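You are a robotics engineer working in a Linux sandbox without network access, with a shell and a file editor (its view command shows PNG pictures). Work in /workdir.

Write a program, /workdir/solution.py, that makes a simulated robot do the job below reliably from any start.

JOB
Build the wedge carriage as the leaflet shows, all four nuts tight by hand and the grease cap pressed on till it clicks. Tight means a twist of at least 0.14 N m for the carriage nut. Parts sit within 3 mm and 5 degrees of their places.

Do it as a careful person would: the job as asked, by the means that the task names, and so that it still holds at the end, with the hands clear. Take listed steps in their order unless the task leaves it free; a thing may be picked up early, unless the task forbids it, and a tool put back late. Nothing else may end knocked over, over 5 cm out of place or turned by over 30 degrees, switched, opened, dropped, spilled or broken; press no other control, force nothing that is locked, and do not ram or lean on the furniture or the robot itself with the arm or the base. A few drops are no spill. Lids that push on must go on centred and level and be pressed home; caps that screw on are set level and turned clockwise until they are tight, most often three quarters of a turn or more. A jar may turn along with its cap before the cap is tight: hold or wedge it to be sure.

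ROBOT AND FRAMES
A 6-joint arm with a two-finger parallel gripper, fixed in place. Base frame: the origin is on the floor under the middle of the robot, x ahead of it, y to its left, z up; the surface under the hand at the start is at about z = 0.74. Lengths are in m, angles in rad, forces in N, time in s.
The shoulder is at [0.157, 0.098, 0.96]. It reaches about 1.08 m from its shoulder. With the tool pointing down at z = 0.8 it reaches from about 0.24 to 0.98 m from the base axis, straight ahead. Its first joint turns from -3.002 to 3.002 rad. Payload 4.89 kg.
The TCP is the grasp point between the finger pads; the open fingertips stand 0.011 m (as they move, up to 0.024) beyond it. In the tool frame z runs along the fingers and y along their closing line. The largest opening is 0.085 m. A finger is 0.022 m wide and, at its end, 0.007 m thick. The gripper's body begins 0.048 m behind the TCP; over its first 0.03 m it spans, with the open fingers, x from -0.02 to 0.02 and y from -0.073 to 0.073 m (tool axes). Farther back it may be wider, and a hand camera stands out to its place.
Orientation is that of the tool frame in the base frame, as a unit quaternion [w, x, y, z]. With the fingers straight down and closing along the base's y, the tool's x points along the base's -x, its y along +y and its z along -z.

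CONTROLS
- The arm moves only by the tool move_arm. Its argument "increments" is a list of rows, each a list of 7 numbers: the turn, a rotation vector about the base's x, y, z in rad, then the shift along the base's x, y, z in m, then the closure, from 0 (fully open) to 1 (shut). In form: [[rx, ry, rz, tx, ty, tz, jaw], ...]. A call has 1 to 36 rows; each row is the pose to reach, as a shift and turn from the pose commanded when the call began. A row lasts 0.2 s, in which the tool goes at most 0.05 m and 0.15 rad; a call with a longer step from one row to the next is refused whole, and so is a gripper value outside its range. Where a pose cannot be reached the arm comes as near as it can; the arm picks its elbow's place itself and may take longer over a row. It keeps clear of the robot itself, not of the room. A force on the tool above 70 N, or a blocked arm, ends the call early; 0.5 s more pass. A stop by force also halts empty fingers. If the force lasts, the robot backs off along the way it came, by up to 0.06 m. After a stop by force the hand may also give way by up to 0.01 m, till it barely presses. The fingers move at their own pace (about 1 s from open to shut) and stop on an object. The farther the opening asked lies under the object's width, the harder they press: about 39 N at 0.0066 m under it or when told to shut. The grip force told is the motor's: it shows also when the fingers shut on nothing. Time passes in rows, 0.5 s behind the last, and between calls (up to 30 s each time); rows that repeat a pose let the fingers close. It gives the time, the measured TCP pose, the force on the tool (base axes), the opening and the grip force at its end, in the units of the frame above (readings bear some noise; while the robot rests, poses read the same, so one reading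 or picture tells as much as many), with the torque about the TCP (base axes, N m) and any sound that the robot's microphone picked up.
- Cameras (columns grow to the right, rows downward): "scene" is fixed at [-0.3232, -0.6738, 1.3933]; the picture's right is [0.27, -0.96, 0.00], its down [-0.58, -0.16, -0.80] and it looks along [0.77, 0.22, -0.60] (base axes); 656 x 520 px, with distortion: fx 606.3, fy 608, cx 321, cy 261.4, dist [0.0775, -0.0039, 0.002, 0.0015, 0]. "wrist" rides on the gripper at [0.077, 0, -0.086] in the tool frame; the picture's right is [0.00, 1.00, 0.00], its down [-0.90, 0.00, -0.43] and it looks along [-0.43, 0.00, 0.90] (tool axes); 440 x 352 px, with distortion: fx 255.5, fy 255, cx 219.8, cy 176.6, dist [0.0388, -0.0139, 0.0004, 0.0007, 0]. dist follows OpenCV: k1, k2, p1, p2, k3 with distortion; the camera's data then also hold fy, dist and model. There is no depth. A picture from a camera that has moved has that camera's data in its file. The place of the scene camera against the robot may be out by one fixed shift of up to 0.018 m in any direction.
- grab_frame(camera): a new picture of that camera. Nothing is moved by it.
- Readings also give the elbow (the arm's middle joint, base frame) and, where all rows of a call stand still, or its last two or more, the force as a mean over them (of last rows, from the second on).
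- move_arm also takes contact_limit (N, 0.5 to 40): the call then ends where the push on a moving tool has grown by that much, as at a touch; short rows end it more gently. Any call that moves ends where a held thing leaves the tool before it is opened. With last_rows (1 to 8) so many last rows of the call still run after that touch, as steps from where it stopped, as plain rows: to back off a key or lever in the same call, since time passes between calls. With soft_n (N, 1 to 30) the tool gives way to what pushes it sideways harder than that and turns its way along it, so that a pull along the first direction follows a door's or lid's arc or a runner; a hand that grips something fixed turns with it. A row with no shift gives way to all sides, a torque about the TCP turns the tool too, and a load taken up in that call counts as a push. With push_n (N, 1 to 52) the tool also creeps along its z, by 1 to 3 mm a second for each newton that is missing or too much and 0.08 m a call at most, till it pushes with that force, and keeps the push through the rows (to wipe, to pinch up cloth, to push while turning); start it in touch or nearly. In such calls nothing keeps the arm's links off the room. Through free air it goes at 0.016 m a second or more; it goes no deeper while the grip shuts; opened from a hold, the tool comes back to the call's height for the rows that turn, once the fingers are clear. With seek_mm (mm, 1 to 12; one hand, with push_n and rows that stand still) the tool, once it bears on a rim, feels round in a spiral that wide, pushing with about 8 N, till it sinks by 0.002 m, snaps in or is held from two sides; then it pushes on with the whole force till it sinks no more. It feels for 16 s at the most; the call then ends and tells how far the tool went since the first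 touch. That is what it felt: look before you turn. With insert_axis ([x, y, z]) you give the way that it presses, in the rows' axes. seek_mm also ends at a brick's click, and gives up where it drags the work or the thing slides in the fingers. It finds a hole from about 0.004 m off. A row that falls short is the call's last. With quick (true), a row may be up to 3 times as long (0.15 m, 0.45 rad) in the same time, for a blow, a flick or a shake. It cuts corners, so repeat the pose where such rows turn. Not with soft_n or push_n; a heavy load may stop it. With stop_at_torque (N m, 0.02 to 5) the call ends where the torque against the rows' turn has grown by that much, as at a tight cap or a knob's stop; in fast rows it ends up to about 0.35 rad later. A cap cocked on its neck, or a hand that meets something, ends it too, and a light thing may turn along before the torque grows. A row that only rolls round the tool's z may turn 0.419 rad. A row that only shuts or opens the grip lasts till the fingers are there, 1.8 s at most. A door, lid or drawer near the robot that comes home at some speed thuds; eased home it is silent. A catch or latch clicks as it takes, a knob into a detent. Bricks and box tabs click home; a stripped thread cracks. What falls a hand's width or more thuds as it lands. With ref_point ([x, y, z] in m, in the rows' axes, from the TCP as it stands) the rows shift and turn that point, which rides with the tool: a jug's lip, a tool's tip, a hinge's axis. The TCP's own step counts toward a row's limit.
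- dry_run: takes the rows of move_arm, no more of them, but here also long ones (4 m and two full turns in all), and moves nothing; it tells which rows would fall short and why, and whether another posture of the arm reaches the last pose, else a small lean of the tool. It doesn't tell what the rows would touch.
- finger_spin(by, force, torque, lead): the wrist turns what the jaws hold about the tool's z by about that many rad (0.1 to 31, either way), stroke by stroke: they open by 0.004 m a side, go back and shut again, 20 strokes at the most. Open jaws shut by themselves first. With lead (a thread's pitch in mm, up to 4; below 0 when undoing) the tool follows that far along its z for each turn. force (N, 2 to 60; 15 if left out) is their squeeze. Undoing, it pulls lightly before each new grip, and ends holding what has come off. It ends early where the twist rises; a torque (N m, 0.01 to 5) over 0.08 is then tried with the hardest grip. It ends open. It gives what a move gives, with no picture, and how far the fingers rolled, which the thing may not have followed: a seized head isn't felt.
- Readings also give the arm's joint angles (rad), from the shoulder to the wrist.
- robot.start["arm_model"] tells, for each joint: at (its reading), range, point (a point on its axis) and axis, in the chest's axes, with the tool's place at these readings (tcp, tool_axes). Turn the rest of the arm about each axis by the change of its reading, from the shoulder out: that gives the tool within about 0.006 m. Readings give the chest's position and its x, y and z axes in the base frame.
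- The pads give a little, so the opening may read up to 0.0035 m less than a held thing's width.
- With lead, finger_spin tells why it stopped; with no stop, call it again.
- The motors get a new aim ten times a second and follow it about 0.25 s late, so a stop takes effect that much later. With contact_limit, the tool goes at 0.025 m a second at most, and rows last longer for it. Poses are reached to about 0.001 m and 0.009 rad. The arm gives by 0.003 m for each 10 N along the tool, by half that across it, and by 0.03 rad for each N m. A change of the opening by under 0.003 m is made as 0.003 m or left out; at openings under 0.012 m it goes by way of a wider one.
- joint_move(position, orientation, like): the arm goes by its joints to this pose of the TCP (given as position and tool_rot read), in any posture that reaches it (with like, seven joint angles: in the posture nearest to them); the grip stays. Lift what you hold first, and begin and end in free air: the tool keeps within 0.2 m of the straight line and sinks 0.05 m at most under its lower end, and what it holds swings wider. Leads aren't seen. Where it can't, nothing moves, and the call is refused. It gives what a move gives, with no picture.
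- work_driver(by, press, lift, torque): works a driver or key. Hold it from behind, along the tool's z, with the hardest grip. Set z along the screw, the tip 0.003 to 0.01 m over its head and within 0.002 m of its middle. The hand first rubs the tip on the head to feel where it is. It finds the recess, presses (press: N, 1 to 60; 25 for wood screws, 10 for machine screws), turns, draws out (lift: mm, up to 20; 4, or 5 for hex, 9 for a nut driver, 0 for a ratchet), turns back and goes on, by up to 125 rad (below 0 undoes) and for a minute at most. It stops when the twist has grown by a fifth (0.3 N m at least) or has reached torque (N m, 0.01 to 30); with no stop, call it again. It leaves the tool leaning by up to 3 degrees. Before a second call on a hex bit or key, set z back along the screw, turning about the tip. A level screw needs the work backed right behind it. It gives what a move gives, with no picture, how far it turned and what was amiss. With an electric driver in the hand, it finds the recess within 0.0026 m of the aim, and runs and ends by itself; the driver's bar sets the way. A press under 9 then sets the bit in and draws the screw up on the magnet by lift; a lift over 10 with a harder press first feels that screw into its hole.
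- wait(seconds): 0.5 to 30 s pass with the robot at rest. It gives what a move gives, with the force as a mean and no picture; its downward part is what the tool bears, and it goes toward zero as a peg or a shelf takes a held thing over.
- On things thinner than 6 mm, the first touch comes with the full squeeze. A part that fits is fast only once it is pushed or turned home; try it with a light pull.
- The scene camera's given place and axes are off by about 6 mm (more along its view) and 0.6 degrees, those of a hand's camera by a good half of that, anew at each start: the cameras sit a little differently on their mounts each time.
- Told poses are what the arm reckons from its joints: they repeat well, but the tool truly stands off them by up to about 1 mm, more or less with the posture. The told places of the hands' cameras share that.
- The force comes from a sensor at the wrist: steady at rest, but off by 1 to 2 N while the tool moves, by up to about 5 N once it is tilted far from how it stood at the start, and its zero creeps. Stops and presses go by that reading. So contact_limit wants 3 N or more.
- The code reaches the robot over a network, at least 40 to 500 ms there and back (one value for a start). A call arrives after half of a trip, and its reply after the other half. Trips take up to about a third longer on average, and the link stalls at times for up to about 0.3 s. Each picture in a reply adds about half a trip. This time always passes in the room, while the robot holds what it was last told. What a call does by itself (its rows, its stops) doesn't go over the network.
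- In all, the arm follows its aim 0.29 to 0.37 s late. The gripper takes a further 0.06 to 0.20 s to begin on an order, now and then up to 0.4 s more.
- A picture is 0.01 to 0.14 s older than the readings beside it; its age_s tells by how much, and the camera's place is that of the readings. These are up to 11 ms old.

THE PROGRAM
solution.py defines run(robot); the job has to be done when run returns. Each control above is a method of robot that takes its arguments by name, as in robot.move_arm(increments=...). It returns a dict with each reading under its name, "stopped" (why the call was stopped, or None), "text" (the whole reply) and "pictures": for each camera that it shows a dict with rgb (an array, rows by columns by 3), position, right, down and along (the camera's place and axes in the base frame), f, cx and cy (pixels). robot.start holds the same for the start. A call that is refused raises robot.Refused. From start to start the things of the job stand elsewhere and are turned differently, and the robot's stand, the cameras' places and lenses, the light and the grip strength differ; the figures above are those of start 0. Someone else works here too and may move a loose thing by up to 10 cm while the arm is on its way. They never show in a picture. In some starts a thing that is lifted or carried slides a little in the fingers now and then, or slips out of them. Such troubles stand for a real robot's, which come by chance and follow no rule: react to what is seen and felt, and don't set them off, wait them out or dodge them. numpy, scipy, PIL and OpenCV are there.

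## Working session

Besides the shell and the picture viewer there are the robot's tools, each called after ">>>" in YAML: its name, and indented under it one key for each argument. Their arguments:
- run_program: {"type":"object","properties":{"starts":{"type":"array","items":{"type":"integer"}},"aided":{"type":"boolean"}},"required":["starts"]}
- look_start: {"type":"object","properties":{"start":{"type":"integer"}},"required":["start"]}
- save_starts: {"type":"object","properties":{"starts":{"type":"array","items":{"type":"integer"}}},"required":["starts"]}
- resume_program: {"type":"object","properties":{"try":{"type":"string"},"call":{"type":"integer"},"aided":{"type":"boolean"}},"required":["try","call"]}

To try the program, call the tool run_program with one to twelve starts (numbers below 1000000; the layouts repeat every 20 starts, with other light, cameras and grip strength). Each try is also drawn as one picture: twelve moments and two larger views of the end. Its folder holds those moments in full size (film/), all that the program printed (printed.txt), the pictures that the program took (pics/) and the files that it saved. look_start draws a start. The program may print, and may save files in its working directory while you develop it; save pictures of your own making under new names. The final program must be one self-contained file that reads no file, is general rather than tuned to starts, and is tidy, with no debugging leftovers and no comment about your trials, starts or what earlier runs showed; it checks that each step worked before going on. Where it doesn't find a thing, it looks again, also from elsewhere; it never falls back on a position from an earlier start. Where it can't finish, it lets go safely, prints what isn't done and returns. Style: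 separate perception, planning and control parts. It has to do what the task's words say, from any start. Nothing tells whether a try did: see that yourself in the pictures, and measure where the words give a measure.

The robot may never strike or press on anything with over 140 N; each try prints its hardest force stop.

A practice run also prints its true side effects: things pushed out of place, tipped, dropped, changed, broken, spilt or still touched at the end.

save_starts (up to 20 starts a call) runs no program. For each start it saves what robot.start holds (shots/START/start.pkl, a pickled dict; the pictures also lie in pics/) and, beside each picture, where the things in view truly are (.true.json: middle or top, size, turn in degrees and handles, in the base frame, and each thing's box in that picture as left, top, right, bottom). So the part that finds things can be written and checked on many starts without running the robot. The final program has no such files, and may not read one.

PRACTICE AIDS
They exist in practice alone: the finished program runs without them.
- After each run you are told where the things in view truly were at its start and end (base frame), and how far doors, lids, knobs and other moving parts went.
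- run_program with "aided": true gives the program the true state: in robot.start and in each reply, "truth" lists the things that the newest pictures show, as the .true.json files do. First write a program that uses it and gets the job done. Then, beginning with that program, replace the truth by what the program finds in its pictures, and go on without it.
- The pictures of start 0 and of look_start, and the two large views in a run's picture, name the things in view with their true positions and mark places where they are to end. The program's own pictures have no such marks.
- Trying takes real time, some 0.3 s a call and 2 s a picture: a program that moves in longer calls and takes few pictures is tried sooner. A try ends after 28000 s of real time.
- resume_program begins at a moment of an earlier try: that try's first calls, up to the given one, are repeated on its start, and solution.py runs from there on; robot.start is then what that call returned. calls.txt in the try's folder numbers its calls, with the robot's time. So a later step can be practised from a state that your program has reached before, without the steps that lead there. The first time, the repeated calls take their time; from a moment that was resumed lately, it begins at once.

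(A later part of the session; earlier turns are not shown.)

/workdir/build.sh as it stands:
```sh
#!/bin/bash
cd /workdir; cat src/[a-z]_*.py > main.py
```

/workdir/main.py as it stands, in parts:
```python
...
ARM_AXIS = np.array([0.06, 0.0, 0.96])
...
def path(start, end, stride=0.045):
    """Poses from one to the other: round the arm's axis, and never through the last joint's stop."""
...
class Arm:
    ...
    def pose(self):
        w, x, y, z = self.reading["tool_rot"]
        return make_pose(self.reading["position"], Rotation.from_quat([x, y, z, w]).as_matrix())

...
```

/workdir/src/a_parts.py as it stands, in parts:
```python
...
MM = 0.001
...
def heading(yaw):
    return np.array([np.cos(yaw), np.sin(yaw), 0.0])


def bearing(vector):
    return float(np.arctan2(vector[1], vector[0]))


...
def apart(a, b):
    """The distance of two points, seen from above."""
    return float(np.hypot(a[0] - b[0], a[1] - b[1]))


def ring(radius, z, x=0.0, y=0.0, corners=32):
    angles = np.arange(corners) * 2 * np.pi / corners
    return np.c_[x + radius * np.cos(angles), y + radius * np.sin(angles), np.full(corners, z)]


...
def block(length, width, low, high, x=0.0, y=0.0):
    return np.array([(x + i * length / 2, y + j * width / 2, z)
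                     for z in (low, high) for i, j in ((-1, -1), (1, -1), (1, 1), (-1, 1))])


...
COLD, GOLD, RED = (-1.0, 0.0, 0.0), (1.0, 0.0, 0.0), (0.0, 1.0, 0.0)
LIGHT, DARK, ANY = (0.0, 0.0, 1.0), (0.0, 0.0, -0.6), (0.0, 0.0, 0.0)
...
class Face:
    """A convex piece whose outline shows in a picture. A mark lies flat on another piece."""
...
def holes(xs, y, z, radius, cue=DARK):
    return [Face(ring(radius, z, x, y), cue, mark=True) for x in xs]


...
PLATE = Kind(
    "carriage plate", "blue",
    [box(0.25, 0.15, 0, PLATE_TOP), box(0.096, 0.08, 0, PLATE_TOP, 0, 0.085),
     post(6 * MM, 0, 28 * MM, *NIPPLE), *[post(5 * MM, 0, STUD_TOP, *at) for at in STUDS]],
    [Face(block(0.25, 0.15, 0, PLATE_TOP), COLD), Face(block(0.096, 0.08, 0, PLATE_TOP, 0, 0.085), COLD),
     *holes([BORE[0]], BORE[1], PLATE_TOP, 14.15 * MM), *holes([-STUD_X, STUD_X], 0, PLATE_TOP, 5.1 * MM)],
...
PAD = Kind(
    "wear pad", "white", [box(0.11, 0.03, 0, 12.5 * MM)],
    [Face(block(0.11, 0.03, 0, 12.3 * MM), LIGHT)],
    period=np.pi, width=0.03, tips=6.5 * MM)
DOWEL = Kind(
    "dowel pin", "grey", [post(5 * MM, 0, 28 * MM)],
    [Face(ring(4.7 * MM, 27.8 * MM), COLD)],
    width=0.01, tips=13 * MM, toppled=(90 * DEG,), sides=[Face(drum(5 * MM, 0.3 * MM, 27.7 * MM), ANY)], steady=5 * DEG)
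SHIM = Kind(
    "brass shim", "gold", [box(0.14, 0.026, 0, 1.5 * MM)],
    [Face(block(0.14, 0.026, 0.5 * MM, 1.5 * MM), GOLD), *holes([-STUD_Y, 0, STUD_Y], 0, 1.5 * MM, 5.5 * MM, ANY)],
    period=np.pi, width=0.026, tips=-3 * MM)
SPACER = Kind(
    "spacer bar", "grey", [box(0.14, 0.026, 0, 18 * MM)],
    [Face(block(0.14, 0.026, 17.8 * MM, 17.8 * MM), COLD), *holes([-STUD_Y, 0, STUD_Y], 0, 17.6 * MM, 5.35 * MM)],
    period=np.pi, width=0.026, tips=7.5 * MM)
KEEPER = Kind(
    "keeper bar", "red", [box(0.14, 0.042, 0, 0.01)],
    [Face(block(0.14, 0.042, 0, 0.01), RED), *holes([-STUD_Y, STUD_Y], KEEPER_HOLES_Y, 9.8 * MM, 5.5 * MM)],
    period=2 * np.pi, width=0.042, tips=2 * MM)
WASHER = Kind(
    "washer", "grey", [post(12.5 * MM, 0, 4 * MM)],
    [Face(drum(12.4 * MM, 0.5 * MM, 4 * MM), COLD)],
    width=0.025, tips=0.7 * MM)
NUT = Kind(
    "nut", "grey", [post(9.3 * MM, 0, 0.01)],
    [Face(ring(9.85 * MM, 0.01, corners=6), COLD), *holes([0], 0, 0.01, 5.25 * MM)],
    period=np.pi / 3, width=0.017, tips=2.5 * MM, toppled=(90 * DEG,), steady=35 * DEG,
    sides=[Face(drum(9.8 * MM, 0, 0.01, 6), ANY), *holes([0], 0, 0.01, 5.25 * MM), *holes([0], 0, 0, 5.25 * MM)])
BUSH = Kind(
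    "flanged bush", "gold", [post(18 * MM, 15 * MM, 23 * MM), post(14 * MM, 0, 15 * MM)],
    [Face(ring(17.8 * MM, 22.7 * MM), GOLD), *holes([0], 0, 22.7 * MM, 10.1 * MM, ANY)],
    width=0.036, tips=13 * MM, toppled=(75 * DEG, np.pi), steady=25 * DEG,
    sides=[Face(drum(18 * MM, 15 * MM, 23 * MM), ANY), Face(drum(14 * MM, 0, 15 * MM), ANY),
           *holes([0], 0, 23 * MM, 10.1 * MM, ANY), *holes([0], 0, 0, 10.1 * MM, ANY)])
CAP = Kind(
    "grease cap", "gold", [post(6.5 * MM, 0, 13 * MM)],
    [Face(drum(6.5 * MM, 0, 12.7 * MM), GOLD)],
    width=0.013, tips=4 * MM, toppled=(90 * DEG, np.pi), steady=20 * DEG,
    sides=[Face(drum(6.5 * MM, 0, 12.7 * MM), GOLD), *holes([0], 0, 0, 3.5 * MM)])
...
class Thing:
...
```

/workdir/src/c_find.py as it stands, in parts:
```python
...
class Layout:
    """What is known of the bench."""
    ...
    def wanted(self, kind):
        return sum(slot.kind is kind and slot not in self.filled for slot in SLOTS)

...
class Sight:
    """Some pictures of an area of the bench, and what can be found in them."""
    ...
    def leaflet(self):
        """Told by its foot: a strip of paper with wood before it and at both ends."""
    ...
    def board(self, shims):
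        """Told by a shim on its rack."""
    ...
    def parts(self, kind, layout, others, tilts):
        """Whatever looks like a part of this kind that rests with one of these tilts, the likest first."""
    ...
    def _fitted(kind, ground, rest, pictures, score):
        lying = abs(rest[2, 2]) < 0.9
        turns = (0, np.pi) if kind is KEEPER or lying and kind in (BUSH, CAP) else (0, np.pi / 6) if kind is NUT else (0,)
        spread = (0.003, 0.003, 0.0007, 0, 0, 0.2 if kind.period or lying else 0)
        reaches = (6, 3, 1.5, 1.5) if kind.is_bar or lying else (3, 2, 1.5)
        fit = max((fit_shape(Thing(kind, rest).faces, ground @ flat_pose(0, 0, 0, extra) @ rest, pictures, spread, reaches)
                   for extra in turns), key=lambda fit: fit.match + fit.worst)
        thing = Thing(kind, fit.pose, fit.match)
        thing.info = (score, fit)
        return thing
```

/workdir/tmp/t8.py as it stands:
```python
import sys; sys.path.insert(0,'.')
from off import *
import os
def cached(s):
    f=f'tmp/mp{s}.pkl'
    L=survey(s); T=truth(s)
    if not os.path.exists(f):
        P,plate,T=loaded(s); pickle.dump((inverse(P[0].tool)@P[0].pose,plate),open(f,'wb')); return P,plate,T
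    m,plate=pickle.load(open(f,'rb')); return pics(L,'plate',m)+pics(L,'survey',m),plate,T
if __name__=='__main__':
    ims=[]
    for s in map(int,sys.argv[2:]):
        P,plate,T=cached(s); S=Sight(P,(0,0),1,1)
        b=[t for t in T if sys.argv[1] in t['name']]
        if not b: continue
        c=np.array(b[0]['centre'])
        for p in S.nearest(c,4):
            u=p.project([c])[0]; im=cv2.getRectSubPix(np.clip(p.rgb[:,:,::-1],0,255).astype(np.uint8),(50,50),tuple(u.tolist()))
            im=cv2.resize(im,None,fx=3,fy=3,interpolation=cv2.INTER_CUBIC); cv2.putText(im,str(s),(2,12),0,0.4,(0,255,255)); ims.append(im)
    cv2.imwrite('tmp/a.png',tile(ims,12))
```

View /workdir/tmp/a.png

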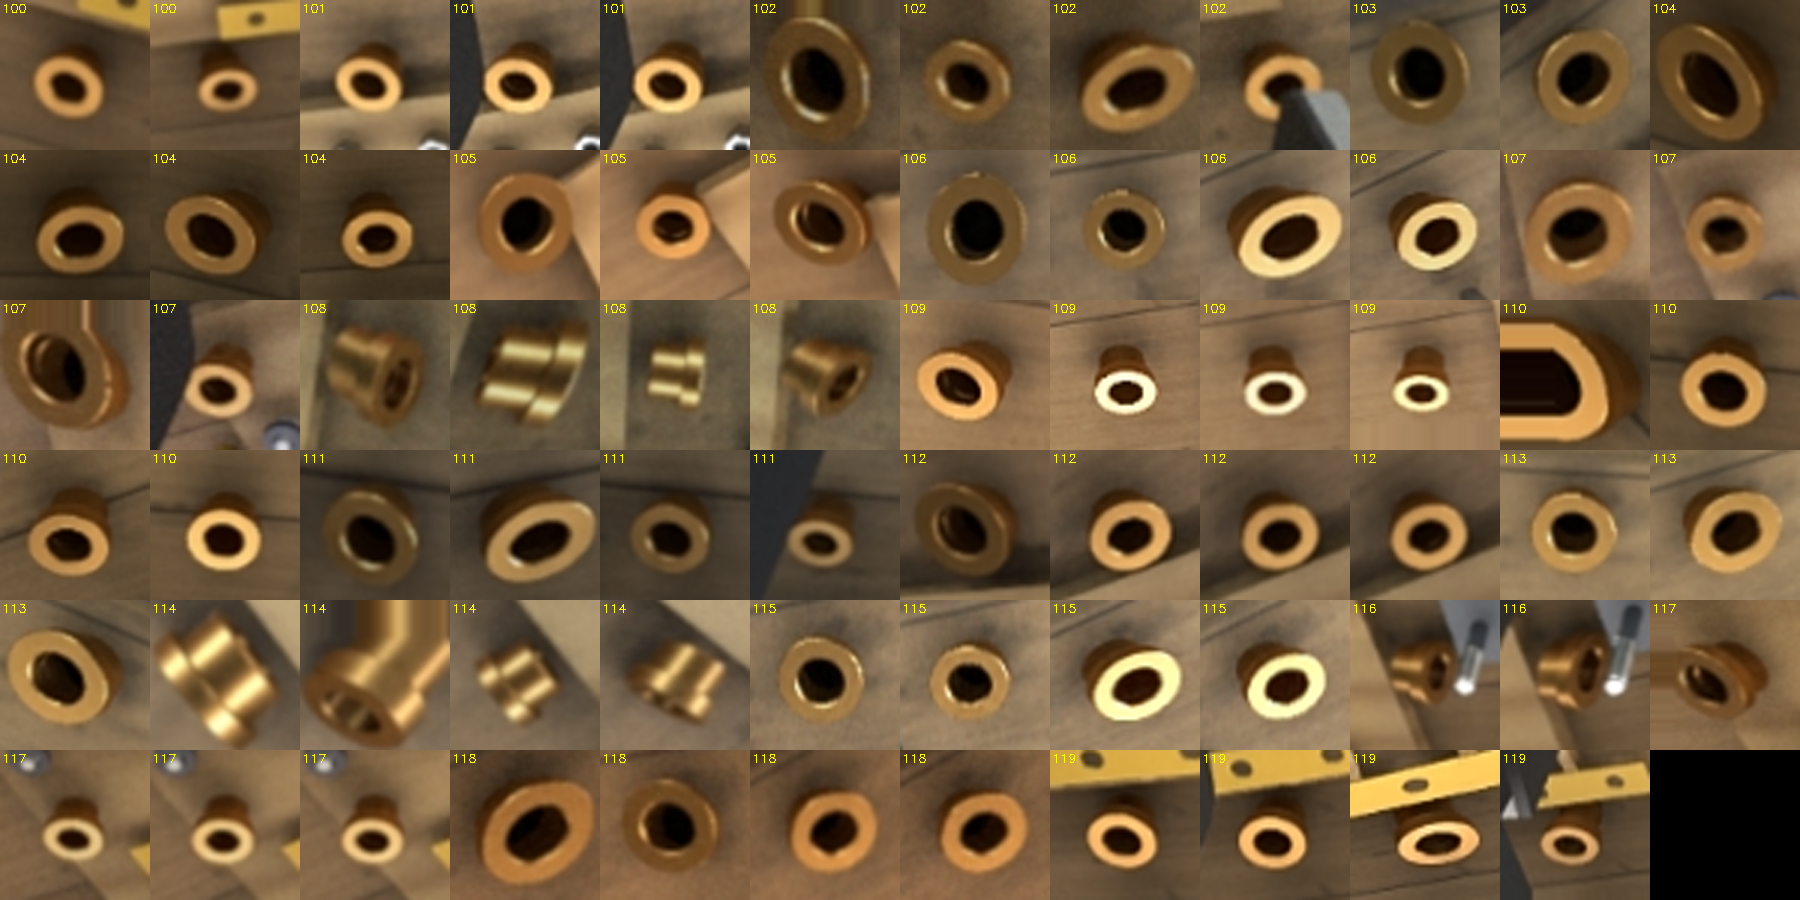

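```bash
cd /workdir && python - <<'E'
s=open('src/a_parts.py').read()
s=s.replace("[Face(ring(17.8 * MM, 22.7 * MM), GOLD), *holes([0], 0, 22.7 * MM, 10.1 * MM, ANY)]","[Face(ring(17.8 * MM, 22.7 * MM), ANY), *holes([0], 0, 22.7 * MM, 10.1 * MM)]")
s=s.replace("[Face(block(0.14, 0.026, 0.5 * MM, 1.5 * MM), GOLD), *holes","[Face(block(0.14, 0.026, 0.5 * MM, 1.5 * MM), ANY), *holes")
open('src/a_parts.py','w').write(s)
s=open('src/c_find.py').read()
s=s.replace("reaches = (6, 3, 1.5, 1.5) if kind.is_bar or lying else (3, 2, 1.5)","reaches = (6, 3, 1.5, 1.5) if kind.width > 0.025 or lying else (3, 2, 1.5)")
open('src/c_find.py','w').write(s)
E
./build.sh
cat > tmp/t7.py <<'E'
import sys; sys.path.insert(0,'.'); sys.path.insert(0,'tmp')
from t8 import *
cv2.setNumThreads(1)
for s in map(int,sys.argv[1:]):
    P,plate,T=cached(s); t0=t=time.time()
    c=ARM_AXIS+0.55*heading(bearing(plate[:3,3]-ARM_AXIS))
    lay=Layout(); S=Sight(P,c,0.68,0.0015); lay.plate=Thing(PLATE,plate); lay.leaflet=S.leaflet()
    out=[f"{s} leaflet {lay.leaflet is not None}"]
    for k in (SHIM,KEEPER,PAD,SPACER,WASHER,BUSH,NUT,CAP,DOWEL):
        t=time.time(); F=S.parts(k,lay,(lay.fixtures if k is not WASHER else [])+lay.loose,(0.0,)+k.toppled[:1])
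        if k is SHIM: lay.board=S.board(F[:2]); out[0]+=f' board {lay.board is not None}'
        tr=[x['centre'] for x in T if k.name in x['name']]
        n=lay.wanted(k); lay.loose+=F[:n]
        out.append(f"   {k.name[:6]} "+' '.join(f"{'|' if i==n else ''}{'*' if any(np.linalg.norm(th.middle-c)<0.005 for c in tr) else ''}{'' if th.upright else 'L'}{th.info[0]*100:.0f}/{th.info[1].match*100:.0f}/{th.info[1].worst*100:.0f}/{th.info[1].points}" for i,th in enumerate(F[:n+1])))
    print('\n'.join(out),flush=True)
E
export OMP_NUM_THREADS=1 OPENBLAS_NUM_THREADS=1; (python tmp/t7.py $(seq 100 109) > tmp/o1.txt 2>&1 &  python tmp/t7.py $(seq 110 119) > tmp/o2.txt 2>&1; wait); cat tmp/o1.txt tmp/o2.txt > tmp/o.txt; grep leaflet tmp/o.txt | grep False; for k in brass flange nut grease dowel; do grep $k tmp/o.txt | awk '{printf "%d",NR-1; $1=""; print}'; echo; done
```

```text
116 leaflet True board False
0 *87/97/88/417 *87/96/86/394 |66/54/31/412
1 *82/100/100/202 *80/100/100/212 |55/69/58/195
2 *87/95/81/533 *86/95/85/469 |36/57/28/460
3 *92/99/98/486 *92/76/74/537 |36/53/5/456
4 *88/100/100/608 *85/98/98/498 |65/56/32/488
5 73/98/92/482 78/72/71/593 |73/59/25/544
6 16/71/58/151 19/65/33/144 |40/62/40/104
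7 *87/100/100/496 *89/100/99/443 |36/57/17/516
8 *85/99/95/377 *84/98/92/401 |58/69/30/398
9 32/95/93/102 40/82/67/134 |40/74/50/137
10 *88/99/96/427 *84/98/97/380 |33/61/0/341
11 *91/99/99/377 *90/95/88/421 |42/68/29/275
12 *65/100/99/207 65/89/38/217 |41/83/100/18
13 *81/100/99/478 *89/98/96/393 |25/64/21/394
14 *93/94/81/472 *94/94/80/503 |38/53/4/479
15 *58/100/100/136 36/80/50/96 |25/79/54/230
16 26/56/46/151 18/49/40/209 |19/46/25/147
17 *85/100/100/414 *81/99/98/379 |58/75/38/404
18 *71/100/100/391 *69/100/100/356 |51/76/61/333
19 *79/100/100/348 *81/98/98/290 |30/60/0/215

0 *51/99/97/83 |L22/52/43/99
1 *53/100/100/95 |L58/64/48/76
2 *57/90/88/221 |L26/49/40/192
3 *64/95/95/122 |L16/55/48/69
4 *49/100/100/211 |L51/51/41/192
5 49/94/94/160 |L39/49/39/135
6 *43/93/88/223 |L38/65/63/83
7 *68/93/92/198 |L27/53/44/182
8 *L58/79/61/216 |L58/53/47/172
9 L32/82/62/50 |L37/65/56/84
10 *43/100/100/168 |L56/57/41/207
11 *60/94/93/191 |L51/54/28/221
12 *56/99/99/193 |L67/66/50/76
13 *64/100/100/166 |L45/50/29/216
14 L20/49/41/209 |*L64/45/41/224
15 *37/100/100/196 |L24/69/66/95
16 L55/65/56/75 |L56/60/46/84
17 31/63/58/87 |L36/61/50/153
18 *65/95/94/232 |L42/57/55/127
19 *32/100/100/115 |L60/59/53/145

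0 85/94/86/87 88/93/92/83 86/90/85/120 83/90/79/117 |60/31/4/48
1 97/100/100/45 85/100/100/106 92/98/96/104 90/96/93/104 |L61/55/48/47
2 77/83/76/83 78/81/78/124 82/80/69/88 77/75/57/93 |L58/43/38/51
3 73/98/97/58 77/98/98/136 75/96/93/117 79/90/89/91 |L66/52/29/50
4 77/95/91/128 77/93/90/86 76/93/89/98 76/89/88/119 |L66/37/32/52
5 64/76/75/88 70/63/58/62 L62/58/29/65 L67/57/17/61 |L33/35/4/136
6 79/97/94/115 91/96/91/68 85/86/84/109 L67/58/33/101 |L41/57/47/56
7 87/96/94/120 79/94/92/127 84/91/90/88 82/88/81/68 |L61/57/50/51
8 80/92/92/125 79/90/90/112 85/89/80/114 79/84/79/125 |L61/49/38/49
9 74/76/74/45 81/64/55/44 L79/58/40/100 L61/55/38/119 |L73/54/25/124
10 79/98/97/123 81/97/96/122 80/91/89/87 84/89/85/114 |L72/48/38/40
11 82/88/83/116 78/87/78/87 76/87/85/130 85/86/85/110 |L61/47/17/51
12 98/100/100/72 94/100/100/75 90/99/98/105 88/98/96/41 |L70/87/87/39
13 76/97/95/133 76/97/94/119 78/95/94/129 78/94/94/115 |L89/53/42/85
14 89/84/82/58 82/78/67/108 87/77/73/57 L75/69/42/127 |L57/47/33/126
15 93/100/100/72 86/100/100/53 89/97/96/101 89/95/90/98 |L76/71/50/70
16 97/100/100/72 86/98/98/110 87/95/95/110 L78/79/50/42 |L81/78/50/41
17 86/99/98/108 82/94/92/119 L97/76/76/38 L49/55/0/87 |L66/47/42/51
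18 93/100/100/75 90/100/100/44 87/95/93/108 97/94/92/72 |L51/53/0/73
19 77/98/96/83 75/97/96/120 81/96/94/108 71/94/91/125 |L75/48/43/54

0 89/81/81/59 |L56/52/46/81
1 77/71/71/21 |48/50/50/24
2 93/90/90/62 |L54/54/54/57
3 95/87/87/45 |L60/45/40/108
4 88/81/81/63 |L36/31/31/65
5 L39/53/53/19 |L65/37/37/107
6 27/71/71/51 |L84/65/65/51
7 92/95/95/56 |L56/54/54/57
8 79/97/97/61 |32/33/33/51
9 L53/59/59/39 |L33/52/50/58
10 L85/88/88/33 |L55/78/78/27
11 85/93/93/59 |L30/36/36/64
12 82/100/100/36 |L33/83/83/36
13 85/90/90/68 |47/44/44/48
14 95/98/98/47 |L61/48/48/64
15 21/94/94/50 |L82/88/88/50
16 L49/58/58/26 |L28/56/56/25
17 27/94/94/36 |L47/54/54/52
18 77/77/77/44 |38/55/55/49
19 82/100/100/38 |L57/70/70/27

0 *92/100/100/48 *77/94/94/50 |L62/70/70/43
1 L64/77/77/31 L48/64/64/42 |L59/62/62/24
2 *86/100/100/48 *85/94/94/36 |L56/78/78/32
3 *91/100/100/46 *92/78/78/49 |L63/70/70/46
4 *73/100/100/49 *77/97/97/36 |L59/66/66/29
5 *77/79/79/24 L64/52/52/25 |L63/41/41/49
6 77/100/100/36 *91/96/96/48 |*73/83/83/24
7 *86/98/98/52 *88/98/98/48 |L63/70/70/46
8 *92/100/100/48 *76/96/96/48 |75/67/67/24
9 *84/100/100/48 L51/57/57/107 |L48/56/56/109
10 *90/100/100/36 *90/94/94/36 |L73/74/74/19
11 *84/100/100/49 *81/98/98/48 |L64/47/47/30
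12 *91/100/100/36 *88/98/98/48 |74/58/58/33
13 *85/96/96/48 *L95/70/70/54 |L56/55/55/29
14 *91/94/94/48 *86/83/83/46 |L64/65/65/26
15 *91/100/100/19 L58/84/84/37 |54/58/58/19
16 *81/98/98/48 84/83/83/24 |L76/81/81/31
17 *88/98/98/48 *88/94/94/49 |48/75/75/48
18 *87/96/96/24 *87/92/92/48 |L57/67/67/21
19 *82/97/97/36 *81/96/96/48 |L63/85/85/34
```

```bash
cd /workdir && cat > tmp/t9.py <<'E'
import sys; sys.path.insert(0,'.'); sys.path.insert(0,'tmp')
from t8 import *
ims=[]
for s in range(100,120):
    P,plate,T=cached(s); b0=bearing(plate[:3,3]-ARM_AXIS)
    c=ARM_AXIS+0.55*heading(b0); S=Sight(P,c,0.68,0.0015); lf=S.leaflet()
    st=pickle.load(open(f'shots/{s%20}/start.pkl','rb'))
    pol=np.array([(apart(t['centre'],ARM_AXIS),(bearing(np.array(t['centre'])-ARM_AXIS)-b0)/DEG) for t in T])
    print(s,'start r %.2f b %.0f z %.2f'%(apart(st['position'],ARM_AXIS),bearing(np.array(st['position'])-ARM_AXIS)/DEG,st['position'][2]),'plate r %.2f b %.0f'%(apart(plate[:3,3],ARM_AXIS),b0/DEG),'r %.2f-%.2f b %.0f..%.0f'%(pol[:,0].min(),pol[:,0].max(),pol[:,1].min(),pol[:,1].max()),'leaf r %.2f b %.0f'%(apart(lf.pose[:3,3],ARM_AXIS),(bearing(lf.pose[:3,3]-ARM_AXIS)-b0)/DEG),len(T))
E
python tmp/t9.py; python tmp/mos.py 101 105 109 116 2>/dev/null
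```

```text
100 start r 0.50 b -29 z 1.01 plate r 0.56 b -43 r 0.46-0.88 b -39..36 leaf r 0.84 b -1 16
101 start r 0.38 b -39 z 1.03 plate r 0.54 b -58 r 0.48-0.86 b -33..48 leaf r 0.82 b 8 16
102 start r 0.52 b -81 z 1.05 plate r 0.57 b -48 r 0.45-0.77 b -34..39 leaf r 0.83 b 2 16
103 start r 0.54 b -27 z 1.02 plate r 0.56 b -40 r 0.34-0.79 b -45..43 leaf r 0.77 b -10 16
104 start r 0.53 b 7 z 1.00 plate r 0.55 b -39 r 0.45-0.83 b -40..36 leaf r 0.80 b -4 16
105 start r 0.56 b -73 z 1.01 plate r 0.50 b -46 r 0.38-0.75 b -45..43 leaf r 0.71 b -2 16
106 start r 0.55 b -89 z 1.04 plate r 0.63 b -52 r 0.46-0.83 b -31..42 leaf r 0.87 b -2 16
107 start r 0.50 b -10 z 1.07 plate r 0.57 b -47 r 0.41-0.84 b -42..36 leaf r 0.78 b -6 16
108 start r 0.48 b -29 z 0.99 plate r 0.73 b -49 r 0.51-0.96 b -32..33 leaf r 0.92 b -5 16
109 start r 0.43 b -77 z 1.03 plate r 0.68 b -46 r 0.55-0.91 b -39..35 leaf r 0.97 b -2 16
110 start r 0.50 b 1 z 1.00 plate r 0.62 b -40 r 0.64-1.01 b -32..34 leaf r 0.97 b -2 16
111 start r 0.42 b -61 z 1.08 plate r 0.61 b -40 r 0.58-0.89 b -42..35 leaf r 0.87 b -10 16
112 start r 0.47 b -5 z 1.03 plate r 0.61 b -42 r 0.45-0.87 b -49..34 leaf r 0.82 b -11 16
113 start r 0.52 b -57 z 1.09 plate r 0.67 b -37 r 0.49-0.93 b -30..31 leaf r 0.93 b 0 16
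114 start r 0.55 b -41 z 1.02 plate r 0.51 b 1 r 0.35-0.70 b -53..41 leaf r 0.69 b -8 16
115 start r 0.50 b -2 z 1.07 plate r 0.72 b -45 r 0.51-0.96 b -32..33 leaf r 0.91 b -6 16
116 start r 0.40 b -60 z 1.08 plate r 0.60 b -51 r 0.49-0.83 b -30..45 leaf r 0.85 b 2 16
117 start r 0.45 b -59 z 0.98 plate r 0.57 b -53 r 0.45-0.78 b -35..49 leaf r 0.72 b 1 16
118 start r 0.51 b -82 z 1.07 plate r 0.51 b -48 r 0.35-0.76 b -36..47 leaf r 0.78 b 0 16
119 start r 0.46 b -15 z 0.99 plate r 0.59 b -48 r 0.54-0.97 b -38..31 leaf r 0.86 b -2 16
```

View /workdir/tmp/a.png

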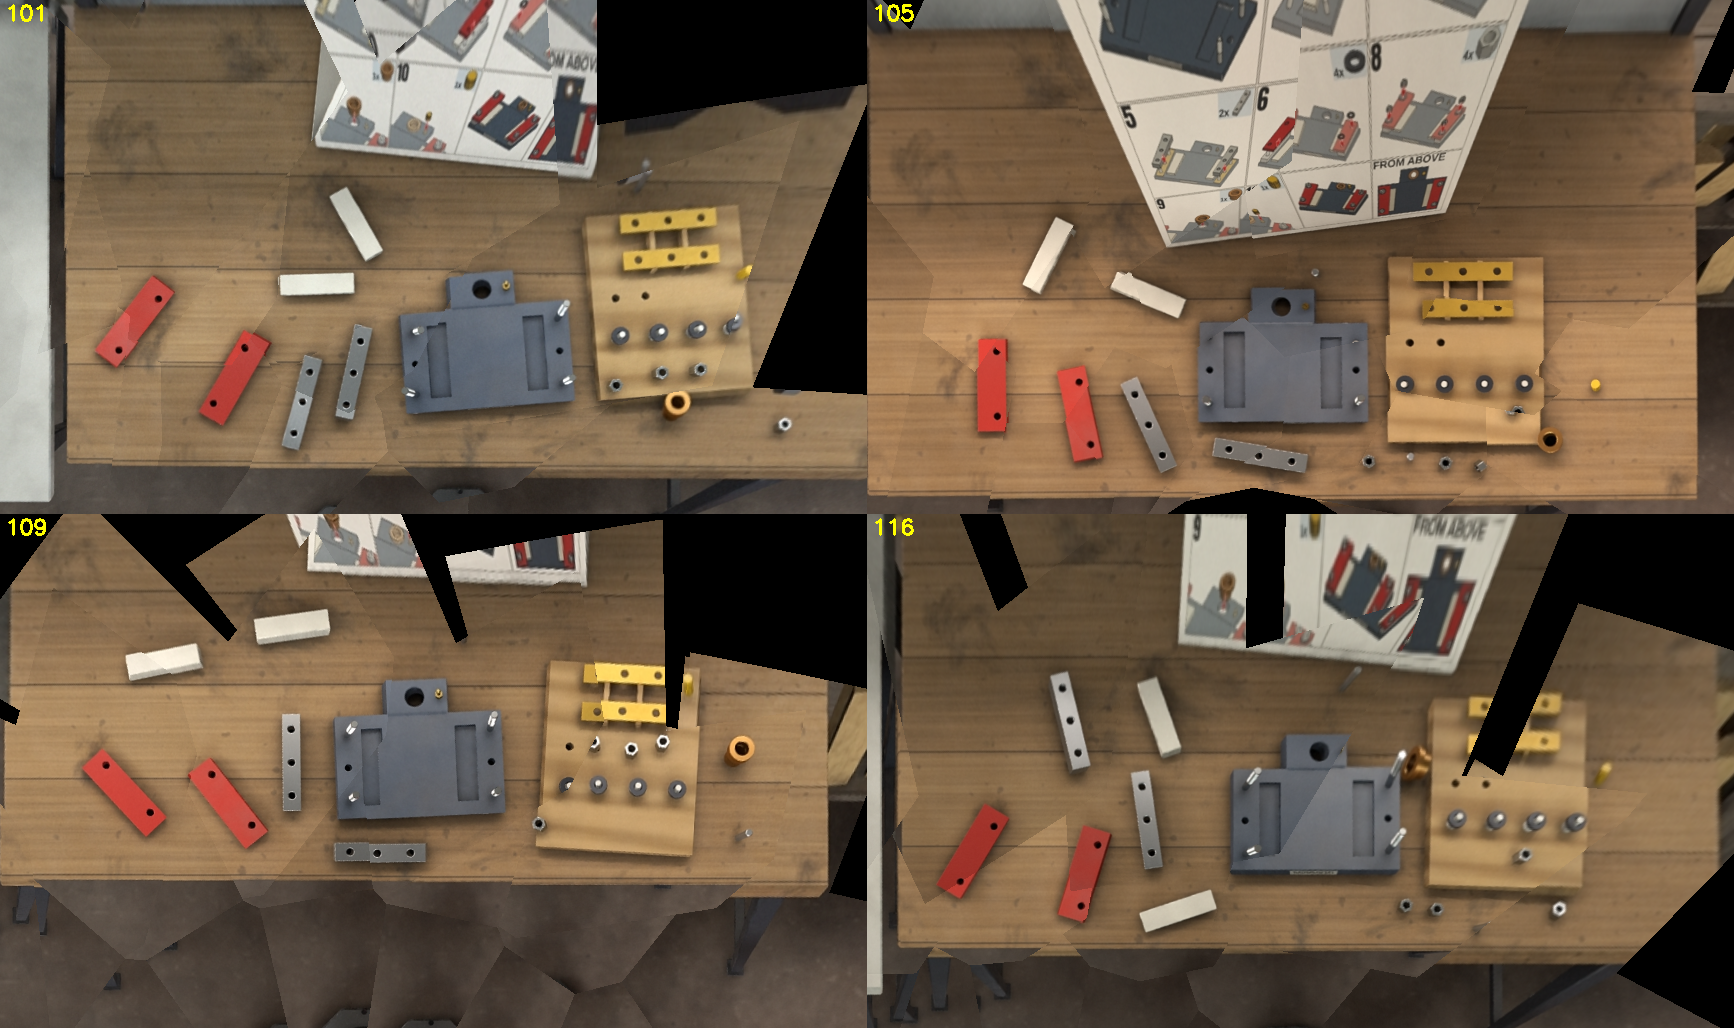

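```bash
cd /workdir && python -c "
import pickle
st=pickle.load(open('shots/0/start.pkl','rb'))
print(st.keys()); m=st['arm_model']
print(m)
"; tail -30 runs/013_start0/printed.txt | cut -c1-400; cat solution.py
```

```text
dict_keys(['stopped', 'text', 'time', 'position', 'tool_rot', 'contact_force', 'moment', 'width', 'finger_force', 'joint angles', 'elbow', 'chest position', 'chest axes', 'pictures', 'arm_model'])
{'at': [-0.78103, 0.03962, 0.0, 1.88024, 1.91951, 1.5708, -0.78121], 'range': [[-2.96706, 2.96706], [-1.65806, 1.95477], [0.0, 0.0], [0.03491, 2.86234], [-1.15192, 4.76475], [-2.96706, 2.96706], [-3.05433, 3.05433]], 'point': [[0.06, 0.0, 0.0], [0.1571, 0.098, 0.0], [0.1571, 0.098, 0.0], [0.0769, -0.0069, 0.4247], [0.3385, -0.2662, 0.2906], [0.4279, -0.176, 0.2906], [0.4989, -0.2464, 0.1906]], 'axis': [[0.0, 0.0, 1.0], [0.704, 0.7102, 0.0], [0.0, 0.0, 0.0], [0.704, 0.7102, 0.0], [-0.704, -0.7102, 0.0], [-0.7102, 0.704, 0.0003], [-0.0002, 0.0002, -1.0]], 'slides': [False, False, False, False, False, False, False], 'tcp': [0.4989, -0.2463, 0.0485], 'tool_axes': [[-1.0, -0.0003, 0.0002], [-0.0003, 1.0, 0.0002], [-0.0002, 0.0002, -1.0]]}
top 0.7729516299793554 0.0213
    0.7729 0.0213 [-0.8  1.7  6.8] []
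    0.7725 0.0213 [-2.5  2.5 12.5] []
    0.7724 0.0213 [-3.2  4.  18. ] []
    0.7714 0.0217 [-4.7  5.  22.1] []
    0.7712 0.0217 [-5.4  6.6 27.6] []
    0.7679 0.022 [-5.9  7.2 28.1] []
    0.7643 0.022 [-5.3  6.4 28.3] []
    0.7638 0.022 [-6.1  6.7 33.2] []
    0.7638 0.0196 [-7.5  8.  40.7] []
    0.7638 0.0196 [-8.4  9.8 47.3] []
    0.7638 0.0196 [-9.2 11.1 54.1] []
import sys; sys.path.insert(0,'/workdir')
from x1 import *
def run(robot):
    a=DArm(robot); a.mount,plate=pickle.load(open('/workdir/tmp/cal.pkl','rb')); plate[2,3]=0.74
    def press(xy,top,op,yaw=-0.8,mode=0):
        g=make_pose(carry(plate,(*xy,0))[:2].tolist()+[top+finger_reach(op)],tool_axes(yaw)); a.opening=op
        a.go(make_pose(np.r_[a.aim[:2,3],0.86],a.aim[:3,:3])); a.go(make_pose(np.r_[g[:2,3],0.86],g[:3,:3])); a.go(shifted(g,UP*0.008))
        a.go(shifted(g,-UP*0.02),0.003,contact_limit=5); print('top',a.pose[2,3]-finger_reach(a.width),a.width)
        if mode:
            t=a.reading['time']; a.follow([a.aim]*15,push_n=50); a.say('push'); print(a.pose[2,3]-finger_reach(a.width),a.reading['time']-t)
        else:
          for k in range(12):
            a.follow([shifted(a.aim,-UP*0.003)]*2); print('   ',round(a.pose[2,3]-finger_reach(a.width),4),a.width,a.force,[l for l in a.reading['text'].split('\n') if 'hear' in l])
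            if a.force[2]>50: break
        a.go(shifted(a.aim,UP*0.05),0.01); a.look('after')
    try:
        if robot.start['time']<130: press(BORE,0.773,0.021)
        else:
            press((-STUD_X,0),0.776,0.0); press((STUD_X,0),0.776,0.0,mode=1); press((POCKET_X,0),0.7635,0.0,mode=1)
    finally:
        pickle.dump(a.log,open('log.pkl','wb'))
```

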